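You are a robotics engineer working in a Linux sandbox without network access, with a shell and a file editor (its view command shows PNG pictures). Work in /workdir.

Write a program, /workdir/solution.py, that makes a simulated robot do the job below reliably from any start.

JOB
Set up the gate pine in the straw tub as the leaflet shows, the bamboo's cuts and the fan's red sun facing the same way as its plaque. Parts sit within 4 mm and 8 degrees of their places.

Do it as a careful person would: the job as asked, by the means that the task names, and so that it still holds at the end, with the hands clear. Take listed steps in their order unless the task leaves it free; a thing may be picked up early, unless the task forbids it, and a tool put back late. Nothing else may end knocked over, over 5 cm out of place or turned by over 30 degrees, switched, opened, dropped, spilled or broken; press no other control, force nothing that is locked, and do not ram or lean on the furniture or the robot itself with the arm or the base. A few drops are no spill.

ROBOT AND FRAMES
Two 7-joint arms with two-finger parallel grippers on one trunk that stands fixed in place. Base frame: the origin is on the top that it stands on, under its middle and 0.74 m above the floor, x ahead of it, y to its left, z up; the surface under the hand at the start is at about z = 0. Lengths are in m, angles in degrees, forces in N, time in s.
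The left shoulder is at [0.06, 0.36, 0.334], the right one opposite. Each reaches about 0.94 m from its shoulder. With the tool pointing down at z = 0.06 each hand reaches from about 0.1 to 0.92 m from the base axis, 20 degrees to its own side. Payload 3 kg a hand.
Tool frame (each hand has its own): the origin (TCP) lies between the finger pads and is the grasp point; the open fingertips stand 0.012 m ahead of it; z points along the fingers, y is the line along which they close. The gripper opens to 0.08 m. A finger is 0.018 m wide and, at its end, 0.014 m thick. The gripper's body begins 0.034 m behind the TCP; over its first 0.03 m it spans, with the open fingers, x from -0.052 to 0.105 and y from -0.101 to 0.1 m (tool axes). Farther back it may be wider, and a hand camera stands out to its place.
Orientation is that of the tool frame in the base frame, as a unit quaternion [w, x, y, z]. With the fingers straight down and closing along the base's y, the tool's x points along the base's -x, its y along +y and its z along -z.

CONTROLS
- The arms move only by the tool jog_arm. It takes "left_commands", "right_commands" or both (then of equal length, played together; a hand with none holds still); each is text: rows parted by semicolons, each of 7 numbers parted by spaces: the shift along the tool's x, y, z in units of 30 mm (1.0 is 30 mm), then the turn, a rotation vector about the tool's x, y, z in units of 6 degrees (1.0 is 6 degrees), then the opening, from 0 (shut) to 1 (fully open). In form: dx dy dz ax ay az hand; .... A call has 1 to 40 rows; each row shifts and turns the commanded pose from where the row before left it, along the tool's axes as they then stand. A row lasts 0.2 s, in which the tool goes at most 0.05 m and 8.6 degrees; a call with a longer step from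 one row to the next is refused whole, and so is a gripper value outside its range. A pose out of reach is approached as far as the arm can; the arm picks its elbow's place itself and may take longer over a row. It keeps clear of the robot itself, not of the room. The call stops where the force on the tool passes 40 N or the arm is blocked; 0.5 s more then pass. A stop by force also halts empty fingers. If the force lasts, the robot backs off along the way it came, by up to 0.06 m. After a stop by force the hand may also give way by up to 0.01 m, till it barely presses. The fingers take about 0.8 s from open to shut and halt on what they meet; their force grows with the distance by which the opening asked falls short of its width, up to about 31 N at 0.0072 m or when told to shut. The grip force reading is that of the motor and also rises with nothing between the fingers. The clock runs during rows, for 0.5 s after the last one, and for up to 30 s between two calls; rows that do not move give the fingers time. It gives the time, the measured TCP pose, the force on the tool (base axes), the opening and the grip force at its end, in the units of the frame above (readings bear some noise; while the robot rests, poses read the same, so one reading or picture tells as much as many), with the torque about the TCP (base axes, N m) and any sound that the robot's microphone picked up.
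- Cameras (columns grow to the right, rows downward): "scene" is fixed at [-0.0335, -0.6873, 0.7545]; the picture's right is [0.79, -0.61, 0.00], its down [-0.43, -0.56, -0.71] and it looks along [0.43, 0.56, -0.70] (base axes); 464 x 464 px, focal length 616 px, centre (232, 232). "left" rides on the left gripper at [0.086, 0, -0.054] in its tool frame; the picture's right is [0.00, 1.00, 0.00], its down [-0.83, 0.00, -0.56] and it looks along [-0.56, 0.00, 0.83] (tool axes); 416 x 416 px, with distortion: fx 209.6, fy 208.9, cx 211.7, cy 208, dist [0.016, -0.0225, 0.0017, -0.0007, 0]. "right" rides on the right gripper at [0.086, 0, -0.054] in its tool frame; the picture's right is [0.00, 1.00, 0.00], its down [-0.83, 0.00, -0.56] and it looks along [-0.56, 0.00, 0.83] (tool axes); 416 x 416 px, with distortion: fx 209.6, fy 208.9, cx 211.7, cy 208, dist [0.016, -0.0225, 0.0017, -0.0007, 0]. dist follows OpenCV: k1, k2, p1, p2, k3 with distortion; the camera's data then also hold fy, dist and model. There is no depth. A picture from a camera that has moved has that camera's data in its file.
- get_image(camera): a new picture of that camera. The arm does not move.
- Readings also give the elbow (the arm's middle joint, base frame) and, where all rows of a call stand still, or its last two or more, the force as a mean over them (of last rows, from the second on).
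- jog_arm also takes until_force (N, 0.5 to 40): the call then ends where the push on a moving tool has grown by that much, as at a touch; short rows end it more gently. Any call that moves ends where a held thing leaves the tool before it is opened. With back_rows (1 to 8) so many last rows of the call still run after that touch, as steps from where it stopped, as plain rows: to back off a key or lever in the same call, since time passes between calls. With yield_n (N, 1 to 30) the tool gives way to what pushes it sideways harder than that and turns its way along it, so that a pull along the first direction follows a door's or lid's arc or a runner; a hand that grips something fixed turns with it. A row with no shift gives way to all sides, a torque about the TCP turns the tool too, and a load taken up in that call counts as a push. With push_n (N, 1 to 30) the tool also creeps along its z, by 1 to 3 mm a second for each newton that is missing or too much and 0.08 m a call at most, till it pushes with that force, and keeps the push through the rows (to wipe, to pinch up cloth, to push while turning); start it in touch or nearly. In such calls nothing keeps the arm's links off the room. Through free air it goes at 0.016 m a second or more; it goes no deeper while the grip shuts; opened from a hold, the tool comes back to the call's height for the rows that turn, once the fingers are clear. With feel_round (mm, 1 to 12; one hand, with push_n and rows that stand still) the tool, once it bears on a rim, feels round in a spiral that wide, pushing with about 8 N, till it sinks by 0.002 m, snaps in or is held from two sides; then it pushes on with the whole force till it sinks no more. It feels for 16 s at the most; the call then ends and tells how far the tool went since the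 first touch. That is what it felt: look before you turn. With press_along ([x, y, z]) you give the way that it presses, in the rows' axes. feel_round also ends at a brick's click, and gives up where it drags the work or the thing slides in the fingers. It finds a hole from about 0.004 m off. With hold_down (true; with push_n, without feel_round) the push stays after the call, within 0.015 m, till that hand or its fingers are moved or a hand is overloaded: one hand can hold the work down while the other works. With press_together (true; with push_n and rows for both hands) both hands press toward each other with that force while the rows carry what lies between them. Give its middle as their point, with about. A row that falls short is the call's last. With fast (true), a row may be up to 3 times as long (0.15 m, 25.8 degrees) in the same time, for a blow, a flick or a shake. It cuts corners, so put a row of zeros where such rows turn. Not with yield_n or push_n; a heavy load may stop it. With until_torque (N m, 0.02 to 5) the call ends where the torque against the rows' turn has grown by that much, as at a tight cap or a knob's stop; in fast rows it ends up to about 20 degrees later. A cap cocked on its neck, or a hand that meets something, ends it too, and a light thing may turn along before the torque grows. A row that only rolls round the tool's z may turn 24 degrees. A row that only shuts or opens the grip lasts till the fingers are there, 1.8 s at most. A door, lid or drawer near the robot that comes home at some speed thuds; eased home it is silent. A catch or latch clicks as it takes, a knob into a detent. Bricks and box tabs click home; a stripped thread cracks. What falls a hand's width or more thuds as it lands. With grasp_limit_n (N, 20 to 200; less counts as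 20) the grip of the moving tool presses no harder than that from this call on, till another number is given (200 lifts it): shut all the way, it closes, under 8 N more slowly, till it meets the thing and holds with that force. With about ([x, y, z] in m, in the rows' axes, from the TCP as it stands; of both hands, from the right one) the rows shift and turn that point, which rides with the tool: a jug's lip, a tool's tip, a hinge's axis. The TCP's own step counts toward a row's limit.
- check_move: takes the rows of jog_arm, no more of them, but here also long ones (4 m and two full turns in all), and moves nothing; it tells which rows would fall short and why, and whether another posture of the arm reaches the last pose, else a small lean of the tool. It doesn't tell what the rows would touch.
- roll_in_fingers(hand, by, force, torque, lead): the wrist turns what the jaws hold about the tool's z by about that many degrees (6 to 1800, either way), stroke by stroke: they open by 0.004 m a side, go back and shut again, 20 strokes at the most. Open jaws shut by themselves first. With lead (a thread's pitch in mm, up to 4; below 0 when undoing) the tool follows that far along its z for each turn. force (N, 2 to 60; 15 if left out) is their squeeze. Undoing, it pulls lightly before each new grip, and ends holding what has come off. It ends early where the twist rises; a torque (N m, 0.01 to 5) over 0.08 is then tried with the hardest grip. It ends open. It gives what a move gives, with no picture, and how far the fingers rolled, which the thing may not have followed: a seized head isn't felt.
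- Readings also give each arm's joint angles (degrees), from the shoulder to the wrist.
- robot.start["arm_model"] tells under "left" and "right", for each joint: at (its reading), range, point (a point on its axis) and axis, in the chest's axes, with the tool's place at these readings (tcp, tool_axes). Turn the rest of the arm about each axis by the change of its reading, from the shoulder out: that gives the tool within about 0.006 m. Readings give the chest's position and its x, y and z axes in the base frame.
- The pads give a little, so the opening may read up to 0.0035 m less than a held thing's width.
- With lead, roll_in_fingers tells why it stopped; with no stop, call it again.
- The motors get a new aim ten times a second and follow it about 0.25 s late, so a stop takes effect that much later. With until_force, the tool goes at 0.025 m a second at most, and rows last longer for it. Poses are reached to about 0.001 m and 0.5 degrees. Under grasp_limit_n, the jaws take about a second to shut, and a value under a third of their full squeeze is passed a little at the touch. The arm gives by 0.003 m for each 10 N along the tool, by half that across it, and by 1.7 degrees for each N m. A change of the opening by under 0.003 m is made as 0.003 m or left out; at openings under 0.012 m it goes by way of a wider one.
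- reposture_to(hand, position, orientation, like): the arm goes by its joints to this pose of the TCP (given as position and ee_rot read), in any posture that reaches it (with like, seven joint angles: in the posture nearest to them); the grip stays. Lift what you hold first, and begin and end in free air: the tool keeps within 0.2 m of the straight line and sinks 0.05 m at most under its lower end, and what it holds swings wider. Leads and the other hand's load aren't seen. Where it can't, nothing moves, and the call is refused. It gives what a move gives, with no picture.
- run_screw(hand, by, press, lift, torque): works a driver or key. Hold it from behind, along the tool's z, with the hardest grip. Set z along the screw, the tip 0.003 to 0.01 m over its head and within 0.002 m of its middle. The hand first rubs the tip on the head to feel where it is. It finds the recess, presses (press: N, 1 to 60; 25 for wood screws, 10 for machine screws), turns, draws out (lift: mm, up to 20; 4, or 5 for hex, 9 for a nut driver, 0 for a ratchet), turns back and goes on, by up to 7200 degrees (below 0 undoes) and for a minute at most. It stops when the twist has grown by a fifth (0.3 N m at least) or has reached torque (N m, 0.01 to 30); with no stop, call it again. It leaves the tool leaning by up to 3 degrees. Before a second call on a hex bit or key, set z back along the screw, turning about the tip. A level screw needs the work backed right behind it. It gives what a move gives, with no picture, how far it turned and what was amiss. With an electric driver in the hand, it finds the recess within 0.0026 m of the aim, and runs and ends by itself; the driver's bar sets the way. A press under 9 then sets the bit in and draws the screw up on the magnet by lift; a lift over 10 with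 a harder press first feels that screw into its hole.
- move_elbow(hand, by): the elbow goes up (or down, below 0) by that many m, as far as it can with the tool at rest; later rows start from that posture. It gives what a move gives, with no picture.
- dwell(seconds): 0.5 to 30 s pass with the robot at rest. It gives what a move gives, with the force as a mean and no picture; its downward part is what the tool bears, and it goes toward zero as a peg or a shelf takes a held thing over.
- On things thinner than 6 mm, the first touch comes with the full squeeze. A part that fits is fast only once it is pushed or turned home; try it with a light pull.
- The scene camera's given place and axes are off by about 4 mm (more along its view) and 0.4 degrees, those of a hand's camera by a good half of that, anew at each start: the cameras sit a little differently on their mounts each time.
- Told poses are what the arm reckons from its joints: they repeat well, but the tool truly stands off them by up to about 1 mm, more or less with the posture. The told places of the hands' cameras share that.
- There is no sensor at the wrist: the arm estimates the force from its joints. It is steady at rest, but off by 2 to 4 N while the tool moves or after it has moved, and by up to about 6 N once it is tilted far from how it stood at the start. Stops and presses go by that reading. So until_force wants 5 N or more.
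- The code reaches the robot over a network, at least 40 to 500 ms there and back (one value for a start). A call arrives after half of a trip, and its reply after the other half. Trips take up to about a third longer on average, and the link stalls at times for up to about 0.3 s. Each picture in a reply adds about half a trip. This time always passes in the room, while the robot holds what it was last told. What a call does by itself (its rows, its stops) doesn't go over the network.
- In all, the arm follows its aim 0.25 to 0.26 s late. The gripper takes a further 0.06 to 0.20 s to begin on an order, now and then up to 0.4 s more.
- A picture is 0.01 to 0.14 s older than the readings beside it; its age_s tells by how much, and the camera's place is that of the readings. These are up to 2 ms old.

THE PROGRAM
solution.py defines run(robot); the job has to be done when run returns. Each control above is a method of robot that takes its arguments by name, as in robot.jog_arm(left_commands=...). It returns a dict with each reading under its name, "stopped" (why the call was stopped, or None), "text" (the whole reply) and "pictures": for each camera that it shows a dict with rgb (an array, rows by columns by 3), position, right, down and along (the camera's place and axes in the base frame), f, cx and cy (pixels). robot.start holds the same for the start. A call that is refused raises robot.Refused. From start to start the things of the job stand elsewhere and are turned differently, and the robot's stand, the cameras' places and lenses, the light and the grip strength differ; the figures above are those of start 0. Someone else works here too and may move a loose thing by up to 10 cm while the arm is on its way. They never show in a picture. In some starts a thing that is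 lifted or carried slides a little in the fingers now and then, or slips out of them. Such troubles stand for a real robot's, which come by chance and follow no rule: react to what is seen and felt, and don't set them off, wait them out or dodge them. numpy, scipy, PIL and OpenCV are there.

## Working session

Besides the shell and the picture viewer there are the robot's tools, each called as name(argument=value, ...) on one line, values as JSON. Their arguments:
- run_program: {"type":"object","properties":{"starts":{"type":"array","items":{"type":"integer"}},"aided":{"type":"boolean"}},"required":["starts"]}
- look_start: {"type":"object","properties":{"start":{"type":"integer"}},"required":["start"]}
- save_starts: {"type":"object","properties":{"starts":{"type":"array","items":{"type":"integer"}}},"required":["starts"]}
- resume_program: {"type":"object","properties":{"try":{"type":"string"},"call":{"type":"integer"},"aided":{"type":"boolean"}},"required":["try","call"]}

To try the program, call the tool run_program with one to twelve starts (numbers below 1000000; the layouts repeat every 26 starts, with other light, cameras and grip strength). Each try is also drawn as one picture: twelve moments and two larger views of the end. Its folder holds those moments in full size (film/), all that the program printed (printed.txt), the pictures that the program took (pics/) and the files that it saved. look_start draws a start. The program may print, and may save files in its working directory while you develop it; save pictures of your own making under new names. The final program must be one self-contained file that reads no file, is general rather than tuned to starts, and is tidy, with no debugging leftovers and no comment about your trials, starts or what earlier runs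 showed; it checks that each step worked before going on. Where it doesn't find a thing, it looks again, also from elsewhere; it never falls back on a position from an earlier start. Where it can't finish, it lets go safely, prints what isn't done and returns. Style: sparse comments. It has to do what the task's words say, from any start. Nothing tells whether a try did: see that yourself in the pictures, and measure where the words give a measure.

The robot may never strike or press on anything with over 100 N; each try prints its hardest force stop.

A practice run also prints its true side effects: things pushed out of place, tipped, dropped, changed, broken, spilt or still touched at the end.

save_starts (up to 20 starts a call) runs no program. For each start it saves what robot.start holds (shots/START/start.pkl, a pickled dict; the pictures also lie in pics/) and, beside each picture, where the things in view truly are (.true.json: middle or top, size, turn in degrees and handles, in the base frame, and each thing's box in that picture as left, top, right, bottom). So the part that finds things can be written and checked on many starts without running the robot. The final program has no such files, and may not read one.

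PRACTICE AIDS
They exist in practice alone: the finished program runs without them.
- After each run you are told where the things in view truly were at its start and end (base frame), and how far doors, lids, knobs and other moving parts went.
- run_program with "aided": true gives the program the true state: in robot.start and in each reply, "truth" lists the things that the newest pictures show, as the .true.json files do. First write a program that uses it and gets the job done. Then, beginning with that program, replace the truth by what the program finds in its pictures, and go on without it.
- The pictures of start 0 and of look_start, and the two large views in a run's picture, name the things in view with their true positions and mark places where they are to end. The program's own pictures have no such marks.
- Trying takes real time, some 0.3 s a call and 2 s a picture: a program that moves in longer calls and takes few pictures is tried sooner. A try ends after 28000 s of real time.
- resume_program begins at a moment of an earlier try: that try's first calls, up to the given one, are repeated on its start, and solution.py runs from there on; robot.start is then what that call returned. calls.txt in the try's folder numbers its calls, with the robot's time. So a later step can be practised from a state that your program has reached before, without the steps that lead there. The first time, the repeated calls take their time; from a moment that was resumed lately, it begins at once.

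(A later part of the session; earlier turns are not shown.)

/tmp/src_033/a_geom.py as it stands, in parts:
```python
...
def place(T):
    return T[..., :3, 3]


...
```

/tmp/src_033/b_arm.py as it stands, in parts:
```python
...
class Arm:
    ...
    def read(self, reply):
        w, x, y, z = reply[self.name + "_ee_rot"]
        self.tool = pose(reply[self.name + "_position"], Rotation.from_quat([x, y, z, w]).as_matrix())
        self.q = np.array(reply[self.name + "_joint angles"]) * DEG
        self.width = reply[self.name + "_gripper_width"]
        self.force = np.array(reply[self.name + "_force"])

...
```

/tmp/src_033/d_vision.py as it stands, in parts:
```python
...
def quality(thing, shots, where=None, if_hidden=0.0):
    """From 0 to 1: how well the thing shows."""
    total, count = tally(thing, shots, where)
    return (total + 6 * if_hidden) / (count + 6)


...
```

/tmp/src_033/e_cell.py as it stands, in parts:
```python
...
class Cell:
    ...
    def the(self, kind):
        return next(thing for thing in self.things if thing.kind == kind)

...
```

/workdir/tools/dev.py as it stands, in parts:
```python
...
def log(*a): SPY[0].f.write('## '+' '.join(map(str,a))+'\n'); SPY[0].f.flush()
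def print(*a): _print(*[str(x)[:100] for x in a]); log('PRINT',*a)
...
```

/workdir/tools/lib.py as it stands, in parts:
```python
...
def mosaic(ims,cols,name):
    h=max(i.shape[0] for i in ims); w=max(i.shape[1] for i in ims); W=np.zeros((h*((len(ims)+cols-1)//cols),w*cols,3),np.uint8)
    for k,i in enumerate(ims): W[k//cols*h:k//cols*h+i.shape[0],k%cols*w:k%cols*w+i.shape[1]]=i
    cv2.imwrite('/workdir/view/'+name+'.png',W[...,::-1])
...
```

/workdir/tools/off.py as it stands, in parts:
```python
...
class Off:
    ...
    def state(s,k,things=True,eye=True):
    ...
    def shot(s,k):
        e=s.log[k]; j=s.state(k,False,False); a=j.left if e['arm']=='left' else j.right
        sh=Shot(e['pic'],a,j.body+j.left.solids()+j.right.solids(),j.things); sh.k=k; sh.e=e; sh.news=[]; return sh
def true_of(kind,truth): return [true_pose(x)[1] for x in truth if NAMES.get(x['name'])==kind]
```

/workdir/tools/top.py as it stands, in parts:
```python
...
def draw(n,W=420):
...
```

```bash
cd /workdir && awk '/gauge 2.4/{f=1} f{print; n++} n>52{exit}' runs/033_start278/spy.txt | cut -c1-230; sed -n '/^def draw/,/^def /p;/^def mosaic/,/^def /p' tools/lib.py
```

```text
## gauge 2.4
## plan_place left price 0.4 at [-1.0, 2.0, 183.0] lean 38 w29 again
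148 jog_arm {'left_commands': '7 rows', 'until_force': 10} t=405.4 p=[0.1558, -0.0346, 0.2729] q=[26, -25, 35, 152, 61, 65, -122] w=0.0274 F=[-0.3, -0.6, -0.8]  
149 get_image {'camera': 'right'} shot 34
150 jog_arm {'left_commands': '14 rows', 'until_force': 8} t=409.9 p=[0.1549, -0.0352, 0.2148] q=[27, -16, 38, 154, 64, 55, -128] w=0.0274 F=[1.4, -1.5, -1.2]  stopped in row 14 (left hand): the force on the tool changed by as muc
151 get_image {'camera': 'left'} shot 35
152 get_image {'camera': 'right'} shot 36
## slippage 43.0 e[-0.9, 0.4, 44.8] t0.5 y9.1 !!!
153 get_image {'camera': 'left'} shot 37
154 reposture_to {'hand': 'right', 'like': [23, 19, -6, 136, 50, 104, -17]} t=416.1 p=[0.2983, -0.1126, 0.1947] q=[22, 19, -5, 136, 50, 103, -17] w=0.0799 F=[2.3, 3.7, 0.5]  
155 jog_arm {'right_commands': '3 rows'} t=417.6 p=[0.2636, -0.0927, 0.1921] q=[24, 16, -2, 141, 53, 100, -17] w=0.0799 F=[4.3, 3.2, 0.1]  
156 get_image {'camera': 'right'} shot 38
157 jog_arm {'right_commands': '3 rows'} t=419.8 p=[0.2983, -0.1127, 0.1955] q=[21, 18, -4, 136, 49, 103, -16] w=0.0799 F=[0.8, 4.1, -0.6]  
158 reposture_to {'hand': 'right', 'like': [0, -63, -6, 121, 6, 96, -2]} t=435.3 p=[0.2678, -0.3826, 0.6763] q=[-1, -63, -6, 121, 6, 96, -2] w=0.0799 F=[0.6, 0.6, 0.1]  
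159 reposture_to {'hand': 'right', 'like': [41, -65, 7, 126, 78, 38, -37]} t=438.1 p=[0.1594, -0.1042, 0.8789] q=[41, -65, 7, 126, 77, 38, -37] w=0.0799 F=[3.5, 4.0, -0.3]  
160 reposture_to {'hand': 'right', 'like': [82, -66, 19, 132, 150, -19, -73]} t=440.7 p=[0.0154, -0.0853, 0.7202] q=[83, -66, 20, 132, 144, -20, -67] w=0.0799 F=[2.8, 3.1, 0.8]  
161 reposture_to {'hand': 'right', 'like': [80, -66, 45, 162, 149, -21, -107]} t=442.7 p=[0.0192, -0.0666, 0.4277] q=[80, -66, 45, 162, 149, -20, -106] w=0.0799 F=[2.3, 2.0, 2.1]  
162 reposture_to {'hand': 'right', 'like': [77, -39, 35, 165, 149, -27, -115]} t=444.5 p=[0.1063, -0.0944, 0.2824] q=[80, -38, 34, 166, 144, -28, -108] w=0.0799 F=[-0.6, 0.9, 0.1]  
163 get_image {'camera': 'right'} shot 39
## fit tall pole [38, 39, 37] NO q [0.77, 0.72, 0.73] sd [0.52, 0.41, 1.41] 4.6 e[-0.1, -0.1, 27.4] t0.5 y-29.1 !!! tub e[0.8, -0.4, -0.5] t0.0 y0.1
164 reposture_to {'hand': 'right', 'like': [80, -66, 45, 162, 149, -20, -106]} t=459.1 p=[0.0188, -0.0661, 0.4272] q=[81, -65, 46, 162, 147, -21, -103] w=0.0799 F=[3.1, 2.2, 0.2]  
165 reposture_to {'hand': 'right', 'like': [75, -77, 45, 159, 137, -11, -99]} t=460.5 p=[0.0008, -0.0625, 0.533] q=[75, -77, 45, 159, 138, -12, -100] w=0.0799 F=[3.4, 3.2, 0.0]  
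166 reposture_to {'hand': 'right', 'like': [36, -62, 13, 143, 72, 33, -73]} t=463.1 p=[0.2465, -0.0403, 0.6955] q=[38, -62, 12, 144, 71, 32, -72] w=0.0799 F=[1.2, 3.8, 0.0]  
167 reposture_to {'hand': 'right', 'like': [-2, -51, 17, 158, 64, 60, -75]} t=465.3 p=[0.3933, -0.1668, 0.4203] q=[0, -50, 15, 158, 63, 58, -74] w=0.0799 F=[0.6, 1.1, 2.0]  
168 reposture_to {'hand': 'right', 'like': [-15, -61, 31, 156, 51, 107, -73]} t=467.5 p=[0.2306, -0.1496, 0.363] q=[-14, -61, 30, 156, 51, 106, -73] w=0.0799 F=[0.7, 0.8, 1.2]  
169 jog_arm {'right_commands': '2 rows'} t=468.9 p=[0.2229, -0.1417, 0.3461] q=[-12, -62, 32, 159, 52, 104, -72] w=0.0799 F=[0.6, 1.5, 0.3]  
170 get_image {'camera': 'right'} shot 40
## fit tall pole [38, 39, 40, 37] NO q [0.76, 0.66, 0.73, 0.76] sd [0.38, 0.44, 1.38] 4.6 e[0.2, -0.0, 24.7] t0.4 y33.8 !!! tub e[1.0, -0.4, -0.5] t0.0 y0.1
171 jog_arm {'right_commands': '2 rows'} t=474.9 p=[0.2303, -0.1498, 0.3621] q=[-14, -60, 30, 156, 50, 106, -73] w=0.0799 F=[1.6, 1.8, -0.8]  
172 reposture_to {'hand': 'right', 'like': [0, -50, 15, 158, 63, 58, -74]} t=477.2 p=[0.3938, -0.1668, 0.4196] q=[2, -50, 14, 158, 62, 57, -73] w=0.0799 F=[-0.7, 1.8, 0.2]  
173 reposture_to {'hand': 'right', 'like': [14, 21, 14, 124, 39, 104, -184]} t=480.8 p=[0.3099, -0.0628, 0.2202] q=[13, 21, 15, 124, 38, 104, -184] w=0.0799 F=[1.2, 3.5, -0.7]  
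174 jog_arm {'right_commands': '2 rows'} t=482.1 p=[0.2915, -0.0618, 0.2116] q=[14, 20, 16, 127, 39, 102, -185] w=0.0799 F=[1.1, 3.8, -0.6]  
175 get_image {'camera': 'right'} shot 41
## fit tall pole [38, 39, 40, 41, 37] NO q [0.78, 0.73, 0.54, 0.78, 0.73] sd [0.38, 0.35, 1.33] 4.5 e[0.4, 0.0, 27.6] t0.3 y-30.3 !!! tub e[1.3, -0.4, -0.5] t0.0 y0.1
176 jog_arm {'right_commands': '2 rows'} t=488.9 p=[0.3095, -0.0624, 0.2211] q=[13, 21, 16, 124, 38, 104, -184] w=0.0799 F=[0.2, 5.3, -0.5]  
177 reposture_to {'hand': 'right', 'like': [2, -50, 14, 158, 62, 57, -73]} t=511.7 p=[0.3938, -0.167, 0.4201] q=[2, -50, 13, 158, 62, 57, -73] w=0.0799 F=[1.4, 0.5, -0.1]  
178 reposture_to {'hand': 'right', 'like': [-17, 26, 36, 131, 40, 99, 53]} t=515.7 p=[0.3165, -0.103, 0.2109] q=[-16, 26, 35, 131, 40, 100, 53] w=0.0799 F=[2.8, 3.6, -0.6]  
179 get_image {'camera': 'right'} shot 42
## fit tall pole [38, 39, 40, 41, 42, 37] NO q [0.76, 0.68, 0.75, 0.74, 0.73, 0.74] sd [0.35, 0.35, 1.32] 4.4 e[0.5, 0.2, 25.2] t0.4 y162.1 !!! tub e[1.4, -0.4, -0.5] t0.0 y0.1
## gauge 34.3
180 jog_arm {'left_commands': '13 rows'} t=524.0 p=[0.1553, -0.035, 0.2648] q=[27, -24, 35, 152, 61, 63, -123] w=0.0097 F=[0.4, -1.3, -3.7]  stopped in row 7 (left hand): the held thing left the tool; the commanded pose is now the
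## PRINT the left arm did not get through: stopped in row 7 (left hand): the held thing left the tool; the commanded pose is now the measured one
181 reposture_to {'hand': 'right', 'like': [0, -55, 0, 125, 0, 100, 0]} t=527.4 p=[0.303, -0.3604, 0.6028] q=[0, -55, 0, 125, 0, 100, 0] w=0.0799 F=[-1.8, -0.8, -1.0]  
182 get_image {'camera': 'right'} shot 43
## plan_place left price 0.8 at [2.0, -1.0, 160.0] lean 38 w29 
## insert
183 jog_arm {'left_commands': '2 rows'} t=529.4 p=[0.1554, -0.0351, 0.285] q=[28, -26, 34, 151, 60, 66, -121] w=0.0097 F=[1.5, -1.8, -2.6]  
184 reposture_to {'hand': 'left', 'like': [0, -55, 0, 125, 0, 100, 0]} t=531.2 p=[0.1961, -0.0205, 0.3212] q=[25, -32, 31, 151, 57, 67, -111] w=0.0 F=[0.3, -1.5, -1.7]  stopped (left hand): the held thing left the tool; the comman
## PRINT the tall pole slipped out of the left hand
## overview
185 reposture_to {'hand': 'left', 'like': [0, -55, 0, 125, 0, 100, 0]} t=534.9 p=[0.3038, 0.3599, 0.6031] q=[0, -55, 0, 125, 0, 100, 0] w=0.0 F=[-1.1, -0.9, 0.0]  
186 jog_arm {'left_commands': '2 rows'} t=536.9 p=[0.3038, 0.36, 0.6033] q=[0, -55, 0, 125, 0, 100, 0] w=0.0799 F=[-0.9, -1.1, 0.4]  
187 reposture_to {'hand': 'left', 'like': [5, -17, 9, 128, 12, 105, 11]} t=539.1 p=[0.366, 0.2358, 0.3849] q=[4, -17, 9, 128, 12, 105, 11] w=0.0799 F=[1.3, -1.2, -2.9]  
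def mosaic(ims,cols,name):
    h=max(i.shape[0] for i in ims); w=max(i.shape[1] for i in ims); W=np.zeros((h*((len(ims)+cols-1)//cols),w*cols,3),np.uint8)
    for k,i in enumerate(ims): W[k//cols*h:k//cols*h+i.shape[0],k%cols*w:k%cols*w+i.shape[1]]=i
    cv2.imwrite('/workdir/view/'+name+'.png',W[...,::-1])
def shots_of(d,pick=lambda e:True,arms=None,things=()):
def draw(shot,items,scale=2,crop=None,edges=False):
    im=cv2.resize(np.clip(255*(shot.rgb/255)**.7,0,255).astype(np.uint8),None,fx=scale,fy=scale,interpolation=cv2.INTER_CUBIC); c=[]
    for t,T,col in items:
        shot.look_for(t); p,o,v=shot.outline(t.marks,T); u,w=shot.pixels(p); c.append(np.c_[u,w])
        for a,b in zip(u[v],w[v]): cv2.circle(im,(int((a+.5)*scale*16-8),int((b+.5)*scale*16-8)),16,col,-1,cv2.LINE_AA,4)
    if crop:
        c=np.clip(c[0],0,416); m=(c.min(0)+c.max(0))/2*scale; h=max(np.ptp(c,axis=0).max()*scale*1.25,60); M=np.array([[crop/h,0,crop/2-m[0]*crop/h],[0,crop/h,crop/2-m[1]*crop/h]]); im=cv2.warpAffine(im,M,(crop,crop),flags=cv2.INTER_AREA)
    return im
def resid(t,s,reach=2):
```

```bash
cd /workdir && cat > /tmp/e.py <<'E'
exec(open('/workdir/tools/off.py').read())
o=Off('033_start278'); ims=[]
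for k in (35,36,38,39,40,41):
    j=o.state(k); p=j.the('tall pole'); s=o.shot(k); T=true_of('tall pole',o.log[k]['truth'])[0]
    print(k,o.log[k]['arm'],place(T).round(3),place(p.pose).round(3),quality(p,[s],T),quality(p,[s]))
    ims.append(draw(s,[(p,T,(0,255,0))],scale=1))
mosaic(ims,3,'a')
E
python3 /tmp/e.py; cat src/d_vision.py | sed -n '1,330p'
```

```text
35 left [ 0.157 -0.034  0.03 ] [ 0.157 -0.035  0.031] 0.5131668222361597 0.5361932471946433
36 right [ 0.157 -0.034  0.03 ] [ 0.157 -0.035  0.031] 0.6915361404418945 0.6908435163826778
38 right [ 0.157 -0.034  0.03 ] [ 0.156 -0.035  0.074] 0.7897706185617754 0.6566342642140943
39 right [ 0.157 -0.034  0.03 ] [ 0.156 -0.034  0.074] 0.8079960632324219 0.6490799476360453
40 right [ 0.157 -0.034  0.03 ] [ 0.156 -0.034  0.074] 0.44981107850005664 0.4891338348388672
41 right [ 0.157 -0.034  0.03 ] [ 0.156 -0.034  0.074] 0.5145138133655894 0.759357349292652
# ---------------------------------------------------------------- how the things look

# Ranges of hue, saturation and brightness, and how well plain black passes for the colour.
COLOURS = {"red": ((-6, 9), (0.5, 2), (0, 300), 0.3),
           "clay": ((9, 18), (0.48, 0.75), (15, 200), 0),
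           "bark": ((16, 27), (0.3, 0.65), (0, 160), 0.5),
           "wood": ((24, 33), (0.24, 0.58), (20, 300), 0),
           "straw": ((34, 46), (0.4, 0.8), (25, 300), 0),
           "cream": ((35, 62), (0.09, 0.37), (85, 300), 0),
           "bamboo": ((58, 98), (0.28, 0.7), (0, 300), 0.3),
           "leaf": ((98, 128), (0.26, 0.7), (0, 300), 0.4),
           "purple": ((-80, -22), (0.26, 0.8), (0, 300), 0.5),
           "paper": ((-180, 180), (-1, 0.09), (165, 300), 0),
           "grey": ((-180, 180), (-1, 0.13), (25, 300), 0)}

# Bits of outline. Each lies off its centre by the radii, square to its tangent and to the line of sight,
# and counts only where that direction has a share of more than "least" along "face",
# and the line of sight one of less than "steep" along the thing's z.
Marks = namedtuple("Marks", "colour centre tangent radii face least width sharp steep")


def marks(colour, centre, tangent, radii=0.0, face=0.0, least=-1.0, width=0.012, sharp=1.0):
    n = len(centre)
    vectors = [np.broadcast_to(v, (n, 3)) for v in (centre, unit(tangent), np.add(radii, 1e-6), face)]
    return Marks(np.full(n, colour), *vectors, *(np.broadcast_to(v, n) for v in (least, width, sharp, 2.0)))


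def joined(*groups):
    return Marks(*map(np.concatenate, zip(*groups)))


def both_ways(some):
    return joined(some, some._replace(tangent=-some.tangent))


def along(points):
    return np.roll(points, -1, 0) - np.roll(points, 1, 0)


def tube(colour, radius, low, high, step, **more):
    centres = np.linspace(low, high, int((high - low) / step) + 1)[:, None] * Z
    return both_ways(marks(colour, centres, Z, radius, width=radius, **more))


def blob(colour, height, radius, half, sharp=0.25):
    k = np.arange(30)
    ways = rot(2, 2.4 * k) @ rot(1, np.arccos(1 - (k + 0.5) / 15)) @ Z
    return marks(colour, 0 * ways + height * Z, ways, [radius, radius, half], sharp=sharp)


def rim(colour, points, up, tangents=None, **more):
    """The border of a flat face, which lies to the left of the points."""
    tangents = along(points) if tangents is None else tangents
    return marks(colour, points, tangents, face=unit(np.cross(tangents, up)), least=0.22, **more)


def ridge(colour, points, one, other, **more):
    """The edge between two faces with these normals, while the one shows and the other is hidden."""
    face = unit(one + other)
    return marks(colour, points, np.cross(one, other), face=face, least=(face * one).sum(-1), **more)


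def polygon(corners, step):
    """Points on the sides, and the sides' directions."""
    corners = np.array(corners, float)
    points, tangents = [], []
    for a, b in zip(corners, np.roll(corners, -1, 0)):
        n = int(length(b - a) / step) + 1
        points += list(a + (np.arange(n)[:, None] + 0.5) / n * (b - a))
        tangents += [unit(b - a)] * n
    return np.array(points), np.array(tangents)


def rectangle(x0, x1, y0, y1, step):
    return polygon([(x0, y0, 0), (x1, y0, 0), (x1, y1, 0), (x0, y1, 0)], step)


def stem_marks(colour, top):
    return joined(tube(colour, STEM_RADIUS - 0.0006, 0.007, top - 0.003, 0.005),
                  both_ways(ridge(colour, circle(0.003, n=8), circle(1, n=8), -Z, width=0.004)))


def pole_marks(whole):
    outward, slope = circle(1, n=28), CUT_HEIGHT / POLE_RADIUS / 2
    oval = outward + slope * outward[:, 1:2] * Z
    cut, bore = (r * oval + (whole - CUT_HEIGHT / 2) * Z for r in (POLE_RADIUS, BORE_RADIUS))
    up = unit(np.array([0, -slope, 1]))
    sides = tube("bamboo", POLE_RADIUS, 0.008, whole - 0.012, 0.009, face=Y)
    return joined(sides._replace(least=1 - 2 * (whole - sides.centre[:, 2]) / CUT_HEIGHT),
                  both_ways(ridge("bamboo", circle(POLE_RADIUS - 0.0015, n=16), circle(1, n=16), -Z)),
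                  rim("cream", circle(POLE_RADIUS - 0.002, n=16)[::-1], -Z, sharp=0.0),
                  rim("cream", cut, up, width=0.002), rim("cream", bore[::-1], up, width=0.002),
                  ridge("bamboo", cut, outward, up, width=0.005))


def fan_marks():
    arc = rot(1, np.linspace(43, -43, 5) * DEG) @ (0.044 * Z) + 0.081 * Z
    points, tangents = polygon([(0.004, 0, 0.085), *arc, (-0.004, 0, 0.085)], 0.007)
    outward = np.cross(tangents, -Y)
    sun = circle(0.0095, n=24) @ rot(0, 90 * DEG).T + [0, -BLADE / 2, 0.11]
    faces = rim("red", sun, -Y, width=0.005), rim("straw", sun * [-0.6, -1, 1], Y, width=0.003, sharp=0.0)
    edges = [ridge("straw", (points + side * BLADE / 2)[:-2], outward[:-2], side, width=0.003) for side in (Y, -Y)]
    return joined(stem_marks("red", FAN_STEM), *faces, both_ways(joined(*edges)))


def tub_marks():
    holes = [hole + circle(BIG_HOLE, n=16) if name in POLES else hole + circle(SMALL_HOLE, n=12)
             for name, hole in HOLES.items() if name != "ring"]
    return joined(rim("cream", circle(0.089, TUB_TOP, 30), Z, sharp=0.1),
                  *(rim("cream", hole[::-1], Z, width=0.005) for hole in holes))


def block_marks(solid):
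    x, y, z = solid.half
    points, tangents = rectangle(-x, x, -y, y, 0.016)
    outward = np.cross(tangents, Z)
    return joined(both_ways(ridge("wood", points + 2 * z * Z, outward, Z)),
                  ridge("wood", points, outward, -Z, sharp=0.5))


def marks_of(kind):
    if kind in POLES:
        return pole_marks(POLES[kind])
    if kind in SPRIGS:
        stem, whole, radius = SPRIGS[kind]
        if kind == "pine":  # the needles' tips hardly show
            whole, radius = whole - 0.005, radius - 0.0015
        head = blob(token_of(kind)[0], (stem + whole) / 2, radius - 0.0005, (whole - stem) / 2)
        stalk = stem_marks("bamboo" if kind == "cabbage" else "bark", stem)
        below = (stem + whole) / 2 - stalk.centre[:, 2]
        return joined(stalk._replace(steep=np.sqrt(np.maximum(1 - (radius / below) ** 2, 0))), head)
    if kind == "ring":
        rope = circle(RING_RADIUS, n=32)
        return both_ways(marks("straw", rope, along(rope), ROPE_RADIUS, width=0.004))
    if kind == "leaflet":
        points, tangents = rectangle(-0.21, 0.21, 0, 0.297, 0.025)
        R = axes(LEAFLET_FACE)
        return rim("paper", apply(LEAFLET_FACE, points), R[:, 2], tangents @ R.T, width=0.007)
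    if kind == "corner":
        points, tangents = rectangle(-0.7, 0, -1.2, 0, 0.03)
        keep = (points[:, :2] == 0).any(1)
        return rim("grey", points[keep], Z, tangents[keep], width=0.03)
    if kind == "pot":
        return joined(rim("clay", circle(0.08, 0.14, 24), Z), ridge("clay", circle(0.052, 0, 16), circle(1, n=16), -Z))
    if kind == "twine":
        return joined(*(blob("leaf", z, 0.036, 0.022) for z in (0.022, 0.052)))
    return fan_marks() if kind == "fan" else tub_marks() if kind == "tub" else block_marks(solids_of(kind)[0])


def token_of(kind):
    """A point of the thing that shows a telling colour from all sides."""
    if kind in POLES:
        return "bamboo", POLES[kind] / 2 * Z
    if kind in SPRIGS:
        return {"pine": "leaf", "berry": "red", "cabbage": "leaf purple"}[kind], sum(SPRIGS[kind][:2]) / 2 * Z
    colour, point = {"ring": ("straw", RING_RADIUS * X), "fan": ("straw", 0.105 * Z), "tub": ("cream", TUB_TOP * Z),
                     "leaflet": ("paper", (0, -0.04, 0.1)), "corner": ("grey", (-0.05, -0.05, 0)),
                     "pot": ("clay", 0.07 * Z), "twine": ("leaf", 0.036 * Z)}.get(kind, ("wood", 0.04 * Z))
    return colour, np.array(point)


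# ---------------------------------------------------------------- pictures

def band(value, span, soft):
    return np.clip(np.minimum(value - span[0], span[1] - value) / soft + 1, 0, 1)


def sample(image, u, v):
    u, v = (np.ascontiguousarray(c, np.float32).reshape(len(c), -1) for c in (u, v))
    return cv2.remap(image, u, v, cv2.INTER_LINEAR, borderMode=cv2.BORDER_REPLICATE)


def grey_gain(rgb):
    """Gains for the three colours that make the table grey."""
    smooth = cv2.blur(rgb[:len(rgb) * 2 // 3].astype(np.float32), (5, 5)).reshape(-1, 3) + 4
    smooth = smooth[(smooth[:, 1] > 50) & (smooth[:, 1] < 200)]
    casts, cast = np.log(smooth / smooth[:, 1:2]), np.zeros(3)
    for reach in (0.35, 0.2, 0.1, 0.06, 0.04):
        apart = length(casts - cast)
        cast = casts[apart <= max(reach, apart.min())].mean(0)
    return np.exp(-cast)


class Shot:
    """A picture from a hand's camera, and what of the robot was in the way."""

    def __init__(self, picture, arm, robot_solids, things):
        self.arm, self.things, self.drift = arm, things, np.eye(4)
        self.told = pose(picture["position"], np.c_[picture["right"], picture["down"], picture["along"]])
        self.f = picture["f"]
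        self.lens = np.array([[self.f, 0, picture["cx"]], [0, picture.get("fy", self.f), picture["cy"]], [0, 0, 1]])
        self.size = picture["rgb"].shape[1::-1]
        maps = cv2.initUndistortRectifyMap(self.lens, np.array(picture.get("dist", [0.0] * 5)), None, self.lens,
                                           self.size, cv2.CV_32FC1)
        rgb = cv2.remap(picture["rgb"].astype(np.float32), *maps, cv2.INTER_CUBIC, borderMode=cv2.BORDER_REPLICATE)
        rgb = np.clip(rgb, 0, 255)
        self.rgb = cv2.GaussianBlur((rgb * arm.gain ** (1 - (rgb / 255) ** 4)).astype(np.float32), (0, 0), 0.6)
        u, v = np.meshgrid(*(np.arange(0.5, n, 2) for n in self.size))
        self.rays = unit(np.stack([u, v, np.ones_like(u)], -1) @ np.linalg.inv(self.lens).T).astype(np.float32)
        self.shades, self.depths = {}, {}
        apart = [s for s in robot_solids if distance(self.eye, [s], 0.02) > 0.005]
        self.robot_depth = self.depth = self.depth_of(apart)
        self.robot_depth[[0, -1]] = self.robot_depth[:, [0, -1]] = 0

    @property
    def camera(self):
        return self.told @ self.arm.eye @ self.drift

    @property
    def eye(self):
        return place(self.camera)

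    def shade(self, colours):
        """For each pixel, how well it passes for one of the colours."""
        if colours not in self.shades:
            r, g, b = cv2.split(self.rgb)
            across, up, bright = r - (g + b) / 2, 0.866 * (g - b), self.rgb.max(-1)
            hue, chroma = np.arctan2(up, across) / DEG, np.hypot(across, up)
            fits = []
            for hues, saturations, brightness, black in map(COLOURS.get, colours.split()):
                fits += [band(hue, hues, 4 + 90 / (chroma + 2)) * band(chroma / (bright + 10), saturations, 0.07)
                         * band(bright, brightness, 25), black * band(bright, (-1, 9), 9)]
            self.shades[colours] = np.max(fits, axis=0).astype(np.float32)
        return self.shades[colours]

    def depth_of(self, solids):
        """At half the resolution, the distance to the first of the solids."""
        rays = self.rays.reshape(-1, 3)
        out = np.full(len(rays), 9, np.float32)
        for s in solids:
            local = (inverse(s.pose) @ self.camera).astype(np.float32)
            eye, far, reach = place(local), length(place(local)), length(s.half) + 0.003
            live = np.flatnonzero(rays @ (-eye @ axes(local)) > (np.sqrt(far ** 2 - reach ** 2) if far > reach else -9))
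            ways, t = axes(local) @ rays[live].T, np.full(len(live), max(far - reach, 0.005), np.float32)
            last = np.full(len(live), 9.0)
            for _ in range(30):
                d = solid_distance(s, eye[:, None] + ways * t)
                hit = d < 0.001
                out[live[hit]] = np.minimum(out[live[hit]], (t + d)[hit])
                on = ~hit & (d < last)
                live, ways, t, last = live[on], ways[:, on], (t + d)[on], d[on]
                if not len(live):
                    break
        return out.reshape(self.rays.shape[:2])

    def look_for(self, thing, alone=False):
        """Notes what hides the thing. Alone, it is also taken as hidden wherever a thing of its colour stands."""
        self.depth = self.robot_depth
        for other in self.things:
            if other is thing or other.lost or other.kind == "corner":
                continue
            if other not in self.depths or abs(self.depths[other][0] - other.pose).max() > 0.002:
                self.depths[other] = other.pose, self.depth_of(other.solids())
            depth = self.depths[other][1]
            alike = alone and thing.colour.startswith(other.colour)
            self.depth = np.minimum(self.depth, np.where(depth < 9, 0, depth) if alike else depth)

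    def pixels(self, seen):
        """Column and row of points in the camera's frame."""
        z = np.maximum(seen[..., 2], 1e-3)
        return [self.lens[k, k] * seen[..., k] / z + self.lens[k, 2] for k in (0, 1)]

    def shows(self, seen):
        u, v = (np.clip(c / 2, 0, n - 1).astype(int) for c, n in zip(self.pixels(seen), self.depth.shape[::-1]))
        return (length(seen) < self.depth[v, u] + 0.002) & (seen[..., 2] > 0.02)

    def shades_at(self, colours, seen):
        """Shades at points that are given along the second axis for these colours."""
        u, v = self.pixels(seen)
        out = np.zeros(u.shape, np.float32)
        for name in np.unique(colours):
            some = colours == name
            out[:, some] = sample(self.shade(name), u[:, some], v[:, some])
        return out

    def outline(self, some, poses):
        """In the camera's frame: the marks' points and outward directions, and which of them can be seen."""
        T = (inverse(self.camera) @ poses).astype(np.float32)
        centre, tangent, radii, face = (v.astype(np.float32) for v in some[1:5])
        sight = centre - place(inverse(T)).astype(np.float32)[..., None, :]
        outward = unit(np.cross(sight, tangent))
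        points = apply(T, centre + radii * unit(radii * outward))
        valid = ((outward * face).sum(-1) > some.least) & (-sight[..., 2] < some.steep * length(sight))
        return points, outward @ flip(axes(T)), valid & self.shows(points)


# ---------------------------------------------------------------- fitting

def agreement(some, poses, shots, blur):
    """For each pose, the sum of how well the marks lie on a border of their colour, and how many were in sight."""
    total, count = 0.0, 0.0
    spread = 0.3 + 0.7 * (np.arange(len(some.least)) * 0.618 % 1)
    for shot in shots:
        points, outward, valid = shot.outline(some, poses)
        step = np.maximum(blur * spread, 1.6 * points[..., 2] / shot.f).astype(np.float32)
        inside = shot.shades_at(some.colour, points - np.minimum(step, some.width)[..., None] * outward)
        outside = shot.shades_at(some.colour, points + step[..., None] * outward)
        total = total + (valid * inside * (1 - 0.7 * outside)).sum(-1)
        count = count + valid.sum(-1)
    return total, count


def scores(thing, poses, shots, blur):
    total, count = agreement(thing.marks, poses, shots, blur)
    return total - 0.3 * count


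def lookalikes(thing, T, shot, n):
    """Poses in which the thing looks much the same in the picture as at T."""
    sight = unit(place(inverse(T) @ shot.camera) - thing.token)
    shift, turn = RNG.normal(size=(2, n, 1))
    change = np.c_[0.012 * shift * sight, 0.25 * turn * unit(np.cross(sight, Z))]
    return nudged(T, RNG.choice(thing.marks.centre, n), change)


def anneal(thing, shots, poses, spread, bonus=lambda poses: 0.0):
    """Breeds from the poses that agree best, in ever finer steps from the spread down; the best pose and its score."""
    size = max(length(np.ptp(thing.marks.centre, axis=0)), 0.05)
    turns = np.array([1.5, 1.5, 6 if thing.kind in POLES or thing.kind == "fan" else 2.5]) / size
    for shot in shots:
        shot.look_for(thing, alone=True)
    for k, step in enumerate(np.geomspace(spread, 0.0012, 13)):
        score = scores(thing, poses, shots, 0.002 + step) + bonus(poses)
        order = np.argsort(-score)[:20]
        best = poses[order[0]], score[order[0]]
        change = RNG.normal(size=(220, 6)) * np.r_[1, 1, 1, turns] * step * thing.freedom
        change *= (RNG.random((220, 6)) < 0.5) * np.exp(RNG.normal(-0.3, 0.7, (220, 1)))
        brood = nudged(poses[RNG.choice(order, 220)], RNG.choice(thing.marks.centre, 220), change)
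        poses = np.vstack([poses[order], brood])
        if k % 3 == 1 and thing.loose:
```

View /workdir/view/a.png

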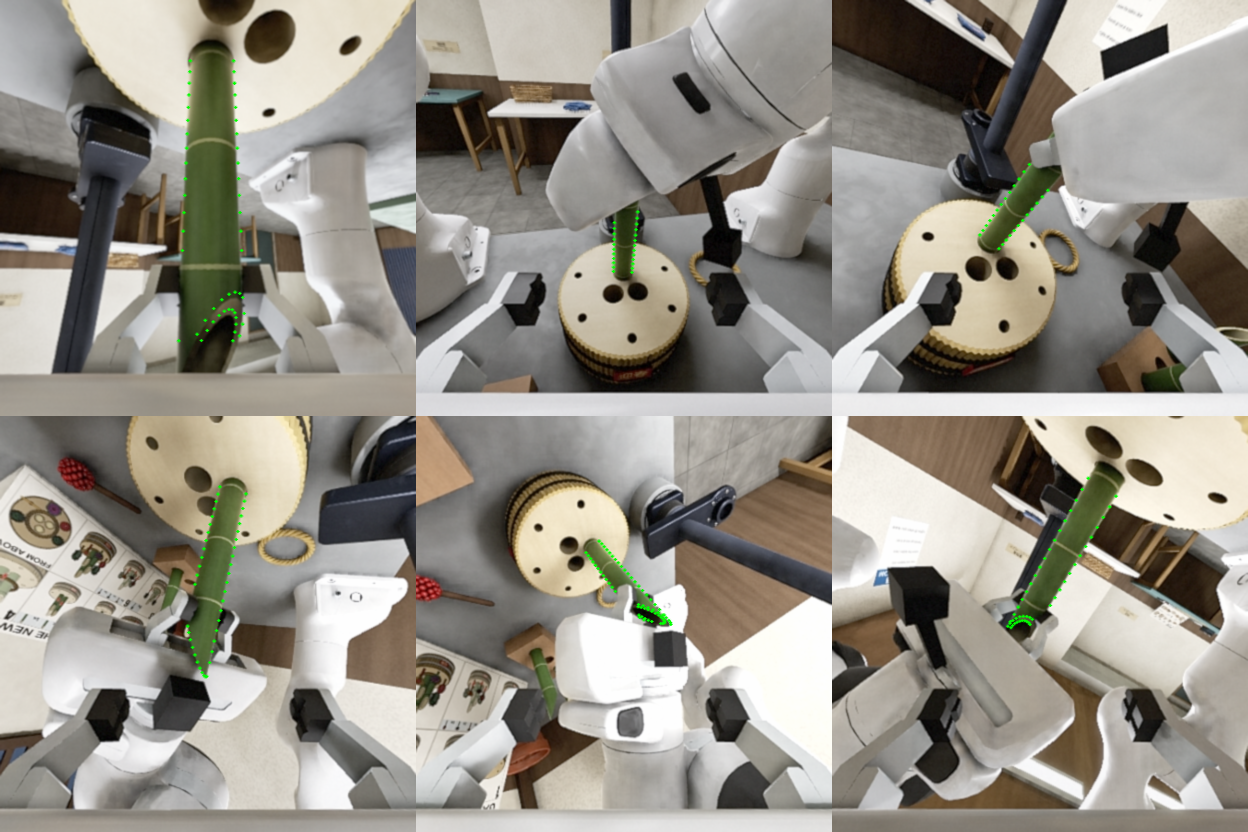

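```bash
cd /workdir && sed -n '330,520p' src/d_vision.py; sed -n '155,215p' src/a_geom.py; grep -h "^## slippage" runs/02[5-9]*/spy.txt runs/03*/spy.txt | awk '$3>0' | sort -k3 -n | cut -c4- | tail -60
```

```text
        if k % 3 == 1 and thing.loose:
            poses = np.vstack([poses, *(lookalikes(thing, best[0], shot, 750 // len(shots)) for shot in shots)])
        if k % 3 == 2:
            swings = nudged(best[0], thing.token, RNG.normal(size=(400, 6)) * [0.001, 0.001, 0.001, 0.4, 0.4, 0])
            slides = best[0] @ pose(np.linspace(-0.15, 0.15, 0 if thing.loose else 60)[:, None] * X)
            poses = np.vstack([poses, slides, swings if thing.round else best[0] @ spin(np.arange(4, 360, 4) * DEG)])
    return best


def find_edges(thing, shot, reach):
    """The likeliest edge within so many pixels of each mark: the marks' centres and radii, the normals of the planes
    through the camera and the edges, and weights."""
    shot.look_for(thing)
    points, outward, valid = shot.outline(thing.marks, thing.pose)
    some, points, outward = Marks(*(v[valid] for v in thing.marks)), points[valid], outward[valid]
    if not valid.any():
        return points, np.zeros(0), points, np.zeros(0)
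    offsets = np.arange(-reach - 2, reach + 2.1, 0.5)
    pixel = length(points) / shot.f
    line = points + offsets[:, None, None] * pixel[:, None] * outward
    tone, shade = sample(shot.rgb, *shot.pixels(line)), shot.shades_at(some.colour, line)
    slope = length(tone[4:] - tone[:-4])
    before, here, after = slope[1:-3], slope[2:-2], slope[3:-1]
    merit = (here >= before) * (here >= after) * here / (here + 14 + 0.15 * tone[4:-4].mean(-1))
    merit *= (0.1 + np.maximum(shade[:-8], shade[1:-7])) * (1 - 0.6 * shade[8:])
    best = (merit * np.exp(-(offsets[4:-4, None] / reach) ** 2 / 2)).argmax(0), np.arange(len(points))
    bend = np.maximum(2 * here[best] - before[best] - after[best], 1e-6)
    offset = offsets[4:-4][best[0]] + np.clip((after[best] - before[best]) / bend / 4, -0.25, 0.25)
    sight = unit(points + (offset * pixel)[:, None] * outward)
    planes = unit(outward - (outward * sight).sum(-1, keepdims=True) * sight)
    radii = ((points - apply(inverse(shot.camera) @ thing.pose, some.centre)) * outward).sum(-1)
    return some.centre, radii, planes, some.sharp * merit[best]


def adjust(things, shots, reaches=(5, 3, 2), arms=()):
    """Puts the things' outlines on their edges. Each shot may have drifted a little, and the cameras of the given arms
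    may sit differently on their hands. Gives the covariance of each thing's pose, in its own axes."""
    priors = [np.repeat([0.005, 0.08], 3) * thing.freedom + 1e-7 for thing in things]
    priors += [np.repeat([0.0005, 0.0015], 3)] * len(shots) + [np.repeat([0.003, 0.005], 3)] * len(arms)
    block = {key: slice(6 * k, 6 * k + 6) for k, key in enumerate([*things, *shots, *arms])}
    prior = np.concatenate(priors)
    for reach in reaches:
        rows, offs, weights = [], [], []
        for thing, shot in itertools.product(things, shots):
            centres, radii, planes, weight = find_edges(thing, shot, reach)
            T = inverse(shot.camera) @ thing.pose
            seen, turned = apply(T, centres), planes @ axes(T)
            row = np.zeros((len(seen), len(prior)))
            row[:, block[thing]] = np.c_[turned, np.cross(centres, turned)]
            for key in {shot, shot.arm} & set(block):
                row[:, block[key]] = -np.c_[planes, np.cross(seen, planes)]
            scale = shot.f / length(seen)
            rows.append(scale[:, None] * row)
            offs.append(scale * ((seen * planes).sum(-1) + radii))
            weights.append(weight)
        J, offs, weights = map(np.concatenate, (rows, offs, weights))
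        past = np.zeros(len(prior))
        for key, T in [(shot, shot.drift) for shot in shots] + [(arm, arm.eye) for arm in arms]:
            past[block[key]] = np.r_[place(T), to_vector(axes(T))]
        x = np.zeros(len(prior))
        for _ in range(8):
            w = 3 * weights / (1 + ((offs + J @ x) / (0.6 * reach)) ** 2) ** 2
            doubt = np.linalg.inv(J.T @ (w[:, None] * J) + np.diag(prior ** -2.0))
            x = -doubt @ (J.T @ (w * offs) + past / prior ** 2)
        for keys, name in ((things, "pose"), (shots, "drift"), (arms, "eye")):
            for key in keys:
                setattr(key, name, nudged(getattr(key, name), 0 * Z, x[block[key]]))
    return [doubt[block[thing], block[thing]] for thing in things]


def tally(thing, shots, where=None):
    """The agreement of the thing where it is taken to be, or at the given pose."""
    for shot in shots:
        shot.look_for(thing)
    total, count = agreement(thing.marks, (thing.pose if where is None else where)[None], shots, 0.005)
    return total[0], count[0]


def quality(thing, shots, where=None, if_hidden=0.0):
    """From 0 to 1: how well the thing shows."""
    total, count = tally(thing, shots, where)
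    return (total + 6 * if_hidden) / (count + 6)


def token_places(thing, shots, count):
    """The places over the table from which the thing's telling colour shows best."""
    heights = np.arange(0.006, 0.14, 0.012) if thing.loose else [thing.token[2]]
    grid = np.stack(np.meshgrid(np.arange(-0.14, 0.86, 0.007), np.arange(-0.85, 0.92, 0.007), heights), -1)
    grid = grid.reshape(len(grid), -1, 3).astype(np.float32)
    votes = 0.0
    for shot in shots:
        shot.look_for(thing, alone=True)
        seen = apply(inverse(shot.camera).astype(np.float32), grid)
        shade = cv2.GaussianBlur(shot.shade(thing.colour), (0, 0), 1.2 if thing.loose else 7)
        votes = votes + shot.shows(seen) * (sample(shade, *shot.pixels(seen)) - 0.35)
    votes, grid = votes.ravel(), grid.reshape(-1, 3)
    votes, grid = votes[votes > 0.15], grid[votes > 0.15]
    out = []
    while len(votes) and len(out) < count:
        out.append(grid[votes.argmax()])
        far = length(grid - out[-1]) > (0.05 if thing.loose else 0.1)
        votes, grid = votes[far], grid[far]
    return out


def seek(thing, shots, solids):
    """The best pose and score of the thing anywhere on the table, turned any way and clear of the solids."""
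    balls = balls_of(thing.shape)[::2]

    def resting(poses):
        if not thing.loose:
            return np.zeros(len(poses))
        low = (apply(poses, balls[:, :3])[..., 2] - balls[:, 3]).min(-1)
        sunk = -np.minimum(low, gap(poses, balls, solids))
        return -2000 * np.maximum(sunk - 0.004, 0) - 300 * np.maximum(low - 0.08, 0) - 100 * np.maximum(low - 0.004, 0)

    best, n = (None, 0.0), 4000
    everywhere = product((0.45, 0.55, 0.65), (-0.3, -0.1, 0.1, 0.3), [thing.token[2]])
    for point in everywhere if thing.kind == "leaflet" else token_places(thing, shots, 5):
        R = rot(2, RNG.uniform(-np.pi, np.pi, n))
        scatter = RNG.normal(size=(n, 3)) * [0.04, 0.04, 0]
        if thing.kind == "leaflet":  # it faces the robot, and its white is too like the table's grey to lead to it
            R, scatter = rot(2, RNG.normal(-np.pi / 2, 0.25, n)), scatter * [1.2, 2.5, 0]
        elif thing.loose:
            level = (thing.kind != "ring") * np.pi / 2 + RNG.normal(0, 0.1, n)
            tilt = np.where(RNG.random(n) < 0.3, level, np.arccos(RNG.uniform(-1, 1, n)))
            R = R @ rot(0, tilt) @ rot(2, RNG.uniform(0, 7, n))
            scatter = RNG.normal(size=(n, 3)) * ([0.02, 0.02, 0.004] if thing.kind in POLES else 0.004)
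        seeds = pose(point + scatter, R) @ pose(-thing.token)
        seeds = seeds[np.argsort(-resting(seeds).clip(max=-2), kind="stable")[:1200]]
        best = max(best, anneal(thing, shots, seeds, 0.006 if thing.loose else 0.015, resting), key=lambda b: b[1])
    return best


def standing_on(feet):
    return (pose(feet[:, None]) @ TURNS).reshape(-1, 4, 4)


def seek_standing(thing, shots, feet):
    """The best pose and score of the thing upright on one of the points."""
    def firm(poses):
        off = length(place(poses)[:, None] - feet).min(1)
        return -(off / 0.003) ** 2 - (angle_between(poses[:, :3, 2], Z) / (3 * DEG)) ** 2

    return anneal(thing, shots, standing_on(feet), 0.003, firm)


def seek_slid(thing, shot, n=2500):
    """The best pose of the thing if it was pushed over the table."""
    points = thing.marks.centre[::9]
    heights, middle = apply(thing.pose, points)[:, 2], apply(thing.pose, points).mean(0)
    slides = pose(middle + RNG.uniform(-0.11, 0.11, (n, 3)) * [1, 1, 0], rot(2, RNG.normal(0, 0.2, n))) @ pose(-middle)
    return anneal(thing, [shot], slides @ thing.pose, 0.008,
                  lambda poses: -2000 * abs(apply(poses, points)[..., 2] - heights).max(-1))[0]


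def departure(thing, poses, start):
    """How far the thing's outline gets from where it is at the start pose."""
    if thing.kind == "ring":
        return length(place(poses) - place(start)) + RING_RADIUS * length(poses[..., :3, 2] - start[:3, 2])
    points = thing.marks.centre[::7] * ([0, 0, 1] if thing.round else 1)
    return length(apply(poses, points) - apply(start, points)).max(-1)


def refit(thing, shots, *families):
    """Looks for the thing near where it is taken to be, and from each family of poses."""
    def likely(poses):
        return -1.5 * np.log(1 + (departure(thing, poses, start) / 0.004) ** 2)

    start = thing.pose
    change = RNG.normal(size=(300, 6)) * np.repeat([0.003, 0.04], 3) * thing.freedom
    near = np.vstack([start[None], nudged(start, thing.token, change)])
    best = max((anneal(thing, shots, seeds, 0.004, likely) for seeds in (near, *families)), key=lambda fit: fit[1])[0]
    thing.pose = best @ spin(-heading(inverse(start) @ best)) if thing.round else best


def slips(part, tool, n=1500):
    """Poses that a held part may have taken between the fingers."""
    change = RNG.normal(size=(n, 6)) * [0.009, 0.002, 0.009, 0.3, 0.45, 0.3] * (RNG.random((n, 6)) < 0.45)
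    poses = nudged(tool, 0 * Z, change) @ inverse(tool) @ part.pose
    return poses @ pose(RNG.normal(0, 0.012, (n, 1)) * (RNG.random((n, 1)) < 0.3) * Z)


    return Solid(pose((low + high) / 2 * Z), np.array([radius, radius, (high - low) / 2]), form)


def moved(T, solids):
    return [s._replace(pose=T @ s.pose) for s in solids]


def balls_of(solids):
    """Rows of centre and radius that fill the solids."""
    out = []
    for s in solids:
        if s.form == "box":
            r = s.half.min() * (0.15 if s.half.min() < 0.008 else 0.35)
            counts = np.ceil(2 * (s.half - r) / max(2.6 * r, 0.011)).astype(int) + 1
            grid = product(*[np.linspace(-1, 1, n) for n in counts])
            centres = grid[abs(grid).max(1) > 0.999] * (s.half - r)
        else:
            r = s.half[0]
            reach = max(s.half[2] - (0.7 if s.form == "rod" else 1) * r, 0)
            centres = np.linspace(-reach, reach, int(np.ceil(2 * reach / max(0.8 * r, 0.012))) + 1)[:, None] * Z
        out.append(np.c_[apply(s.pose, centres), np.full(len(centres), r)])
    return np.vstack(out)


def solid_distance(s, p):
    """Signed distance of points, given as three rows in the solid's frame."""
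    half, corner = s.half[:, None], s.half.min() * (s.form == "pill")
    q = abs(p) - half if s.form == "box" else np.array([np.hypot(p[0], p[1]), abs(p[2])]) - half[1:] + corner
    d = np.sqrt((np.maximum(q, 0) ** 2).sum(0)) + np.minimum(q.max(0), 0) - corner
    if s.form == "bamboo":
        d = np.maximum(d, unit(np.array([0, -CUT_HEIGHT, 2 * s.half[0]])) @ (p - half))
    return d


def distance(points, solids, far):
    """Signed distance of each point to the nearest solid, cut off at far."""
    flat = np.ascontiguousarray(points.reshape(-1, 3).T, np.float32)
    out = np.full(flat.shape[1], far, np.float32)
    low, high = flat.min(1, initial=np.inf), flat.max(1, initial=-np.inf)
    for s in solids:
        centre, reach = place(s.pose), abs(axes(s.pose)) @ s.half + far
        a, b = (centre - reach).astype(np.float32), (centre + reach).astype(np.float32)
        if (a > high).any() or (b < low).any():
            continue
        near = np.flatnonzero((flat[2] < b[2]) & (flat[2] > a[2]) & (flat[1] < b[1])
                              & (flat[1] > a[1]) & (flat[0] < b[0]) & (flat[0] > a[0]))
        out[near] = np.minimum(out[near], solid_distance(s, axes(s.pose).T @ (flat[:, near] - centre[:, None])))
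    return out.reshape(points.shape[:-1])


def gap(T, balls, solids):
    """Least room, up to 0.05, between balls that ride on the poses T and the solids."""
    out = 0.05
    for some in (balls[balls[:, 3] <= 0.013], balls[balls[:, 3] > 0.013]):
        if len(some):
            room = distance(apply(T, some[:, :3]), solids, some[:, 3].max() + 0.05) - some[:, 3]
            out = np.minimum(out, room.min(-1))
    return out


slippage 7.4 e[1.1, -1.9, -6.7] t0.9 y-2.4 !!!
slippage 7.6 e[-0.1, -0.6, 3.6] t1.2 y4.6
slippage 7.7 e[-3.4, -1.9, -3.3] t2.3 y-4.6 !!!
slippage 7.9 e[0.1, -0.4, -2.1] t5.3 y0.0 !!!
slippage 8.4 e[4.2, 1.9, 0.7] t-1.4 y0.0
slippage 8.6 e[-0.0, 0.0, 3.2] t3.0 y-13.5 !!!
slippage 8.6 e[-0.5, -3.9, 2.0] t-0.9 y-13.3
slippage 8.6 e[0.2, -1.2, 3.6] t1.2 y1.6
slippage 8.7 e[2.8, -2.7, -0.3] t-2.1 y5.8
slippage 8.8 e[0.1, -1.5, 1.6] t3.0 y8.6 !!!
slippage 8.9 e[1.4, -0.5, -3.5] t3.6 y0.0
slippage 9.6 e[1.5, -2.2, 0.6] t-1.6 y2.4
slippage 9.7 e[0.0, -1.8, 2.5] t0.5 y-7.3
slippage 9.8 e[1.6, -2.4, 0.1] t-1.8 y1.3
slippage 9.9 e[1.6, -2.3, 1.7] t-0.4 y3.0
slippage 9.9 e[1.7, -2.2, 0.8] t-1.1 y3.3
slippage 10.6 e[1.6, -1.8, -0.5] t-0.9 y2.3
slippage 10.7 e[1.5, -1.9, 1.1] t-0.7 y-6.6 !!!
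slippage 10.7 e[4.0, -4.8, -0.2] t0.2 y-19.1 !!!
slippage 10.9 e[1.4, -2.6, 0.6] t-1.4 y3.1
slippage 11.1 e[1.6, -2.6, 0.3] t-1.4 y4.2 !!!
slippage 11.4 e[2.3, 3.9, 1.1] t5.3 y2.3 !!!
slippage 11.5 e[2.3, -2.2, -1.5] t-1.6 y4.8 !!!
slippage 11.7 e[2.3, -2.1, -1.1] t-1.8 y-5.8 !!!
slippage 11.8 e[5.0, 5.4, -1.3] t3.7 y3.4 !!!
slippage 12.4 e[3.1, 5.9, -0.1] t2.3 y4.5 !!!
slippage 12.4 e[4.1, 4.8, 1.6] t3.3 y5.2 !!!
slippage 12.5 e[-7.7, -1.4, -4.7] t3.3 y-2.2 !!!
slippage 12.5 e[4.3, 5.3, -0.4] t3.2 y3.7 !!!
slippage 12.6 e[2.0, -2.2, -1.0] t-2.2 y5.5 !!!
slippage 13.0 e[-3.0, -4.0, -4.0] t4.7 y-7.8 !!!
slippage 13.0 e[4.2, 6.2, -0.2] t2.6 y3.6 !!!
slippage 13.0 e[4.4, 6.1, -0.7] t3.6 y4.2 !!!
slippage 13.1 e[4.7, 6.2, -1.3] t3.7 y4.0 !!!
slippage 13.2 e[3.9, 6.8, -0.9] t2.1 y3.6 !!!
slippage 13.3 e[3.4, 4.4, 2.1] t3.8 y6.4 !!!
slippage 13.4 e[2.1, -4.5, -2.7] t4.4 y-2.5 !!!
slippage 13.5 e[-6.3, 4.3, 2.3] t4.3 y-6.5 !!!
slippage 13.5 e[3.4, 7.0, -1.0] t2.3 y3.4 !!!
slippage 13.6 e[4.3, 5.8, -0.8] t3.6 y4.5 !!!
slippage 13.6 e[4.8, 5.0, 2.1] t3.3 y5.3 !!!
slippage 13.7 e[3.3, 7.3, -0.3] t2.4 y3.4 !!!
slippage 13.9 e[-6.2, -1.0, 2.7] t4.3 y7.0 !!!
slippage 14.1 e[0.7, -3.7, -0.0] t-2.9 y0.0
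slippage 14.4 e[-6.4, 5.1, 6.9] t-175.7 y-166.6 !!!
slippage 14.4 e[5.2, 0.5, -1.0] t6.6 y0.0 !!!
slippage 14.9 e[2.4, 7.0, -2.1] t1.3 y4.3 !!!
slippage 15.1 e[2.9, 6.9, -0.3] t2.5 y4.2 !!!
slippage 15.2 e[5.3, 5.1, 2.4] t3.9 y6.3 !!!
slippage 15.6 e[4.0, 2.5, -10.1] t3.5 y0.0 !!!
slippage 15.9 e[-2.6, 3.2, -0.8] t8.4 y2.4 !!!
slippage 16.1 e[5.2, 6.0, 1.4] t3.6 y6.4 !!!
slippage 22.0 e[9.2, -0.9, -1.4] t9.2 y0.0 !!!
slippage 25.9 e[-0.1, -12.9, 1.4] t-1.5 y-7.5 !!!
slippage 28.8 e[3.8, 12.7, -3.7] t11.4 y0.0 !!!
slippage 30.7 e[-16.7, 1.0, 2.0] t7.3 y-1.3 !!!
slippage 31.0 e[11.2, -8.1, 0.1] t8.2 y-6.0 !!!
slippage 34.1 e[10.5, -10.4, -1.3] t9.4 y-10.7 !!!
slippage 43.0 e[-0.9, 0.4, 44.8] t0.5 y9.1 !!!
slippage 66.9 e[0.2, 28.3, -12.0] t23.7 y-21.9 !!!
```

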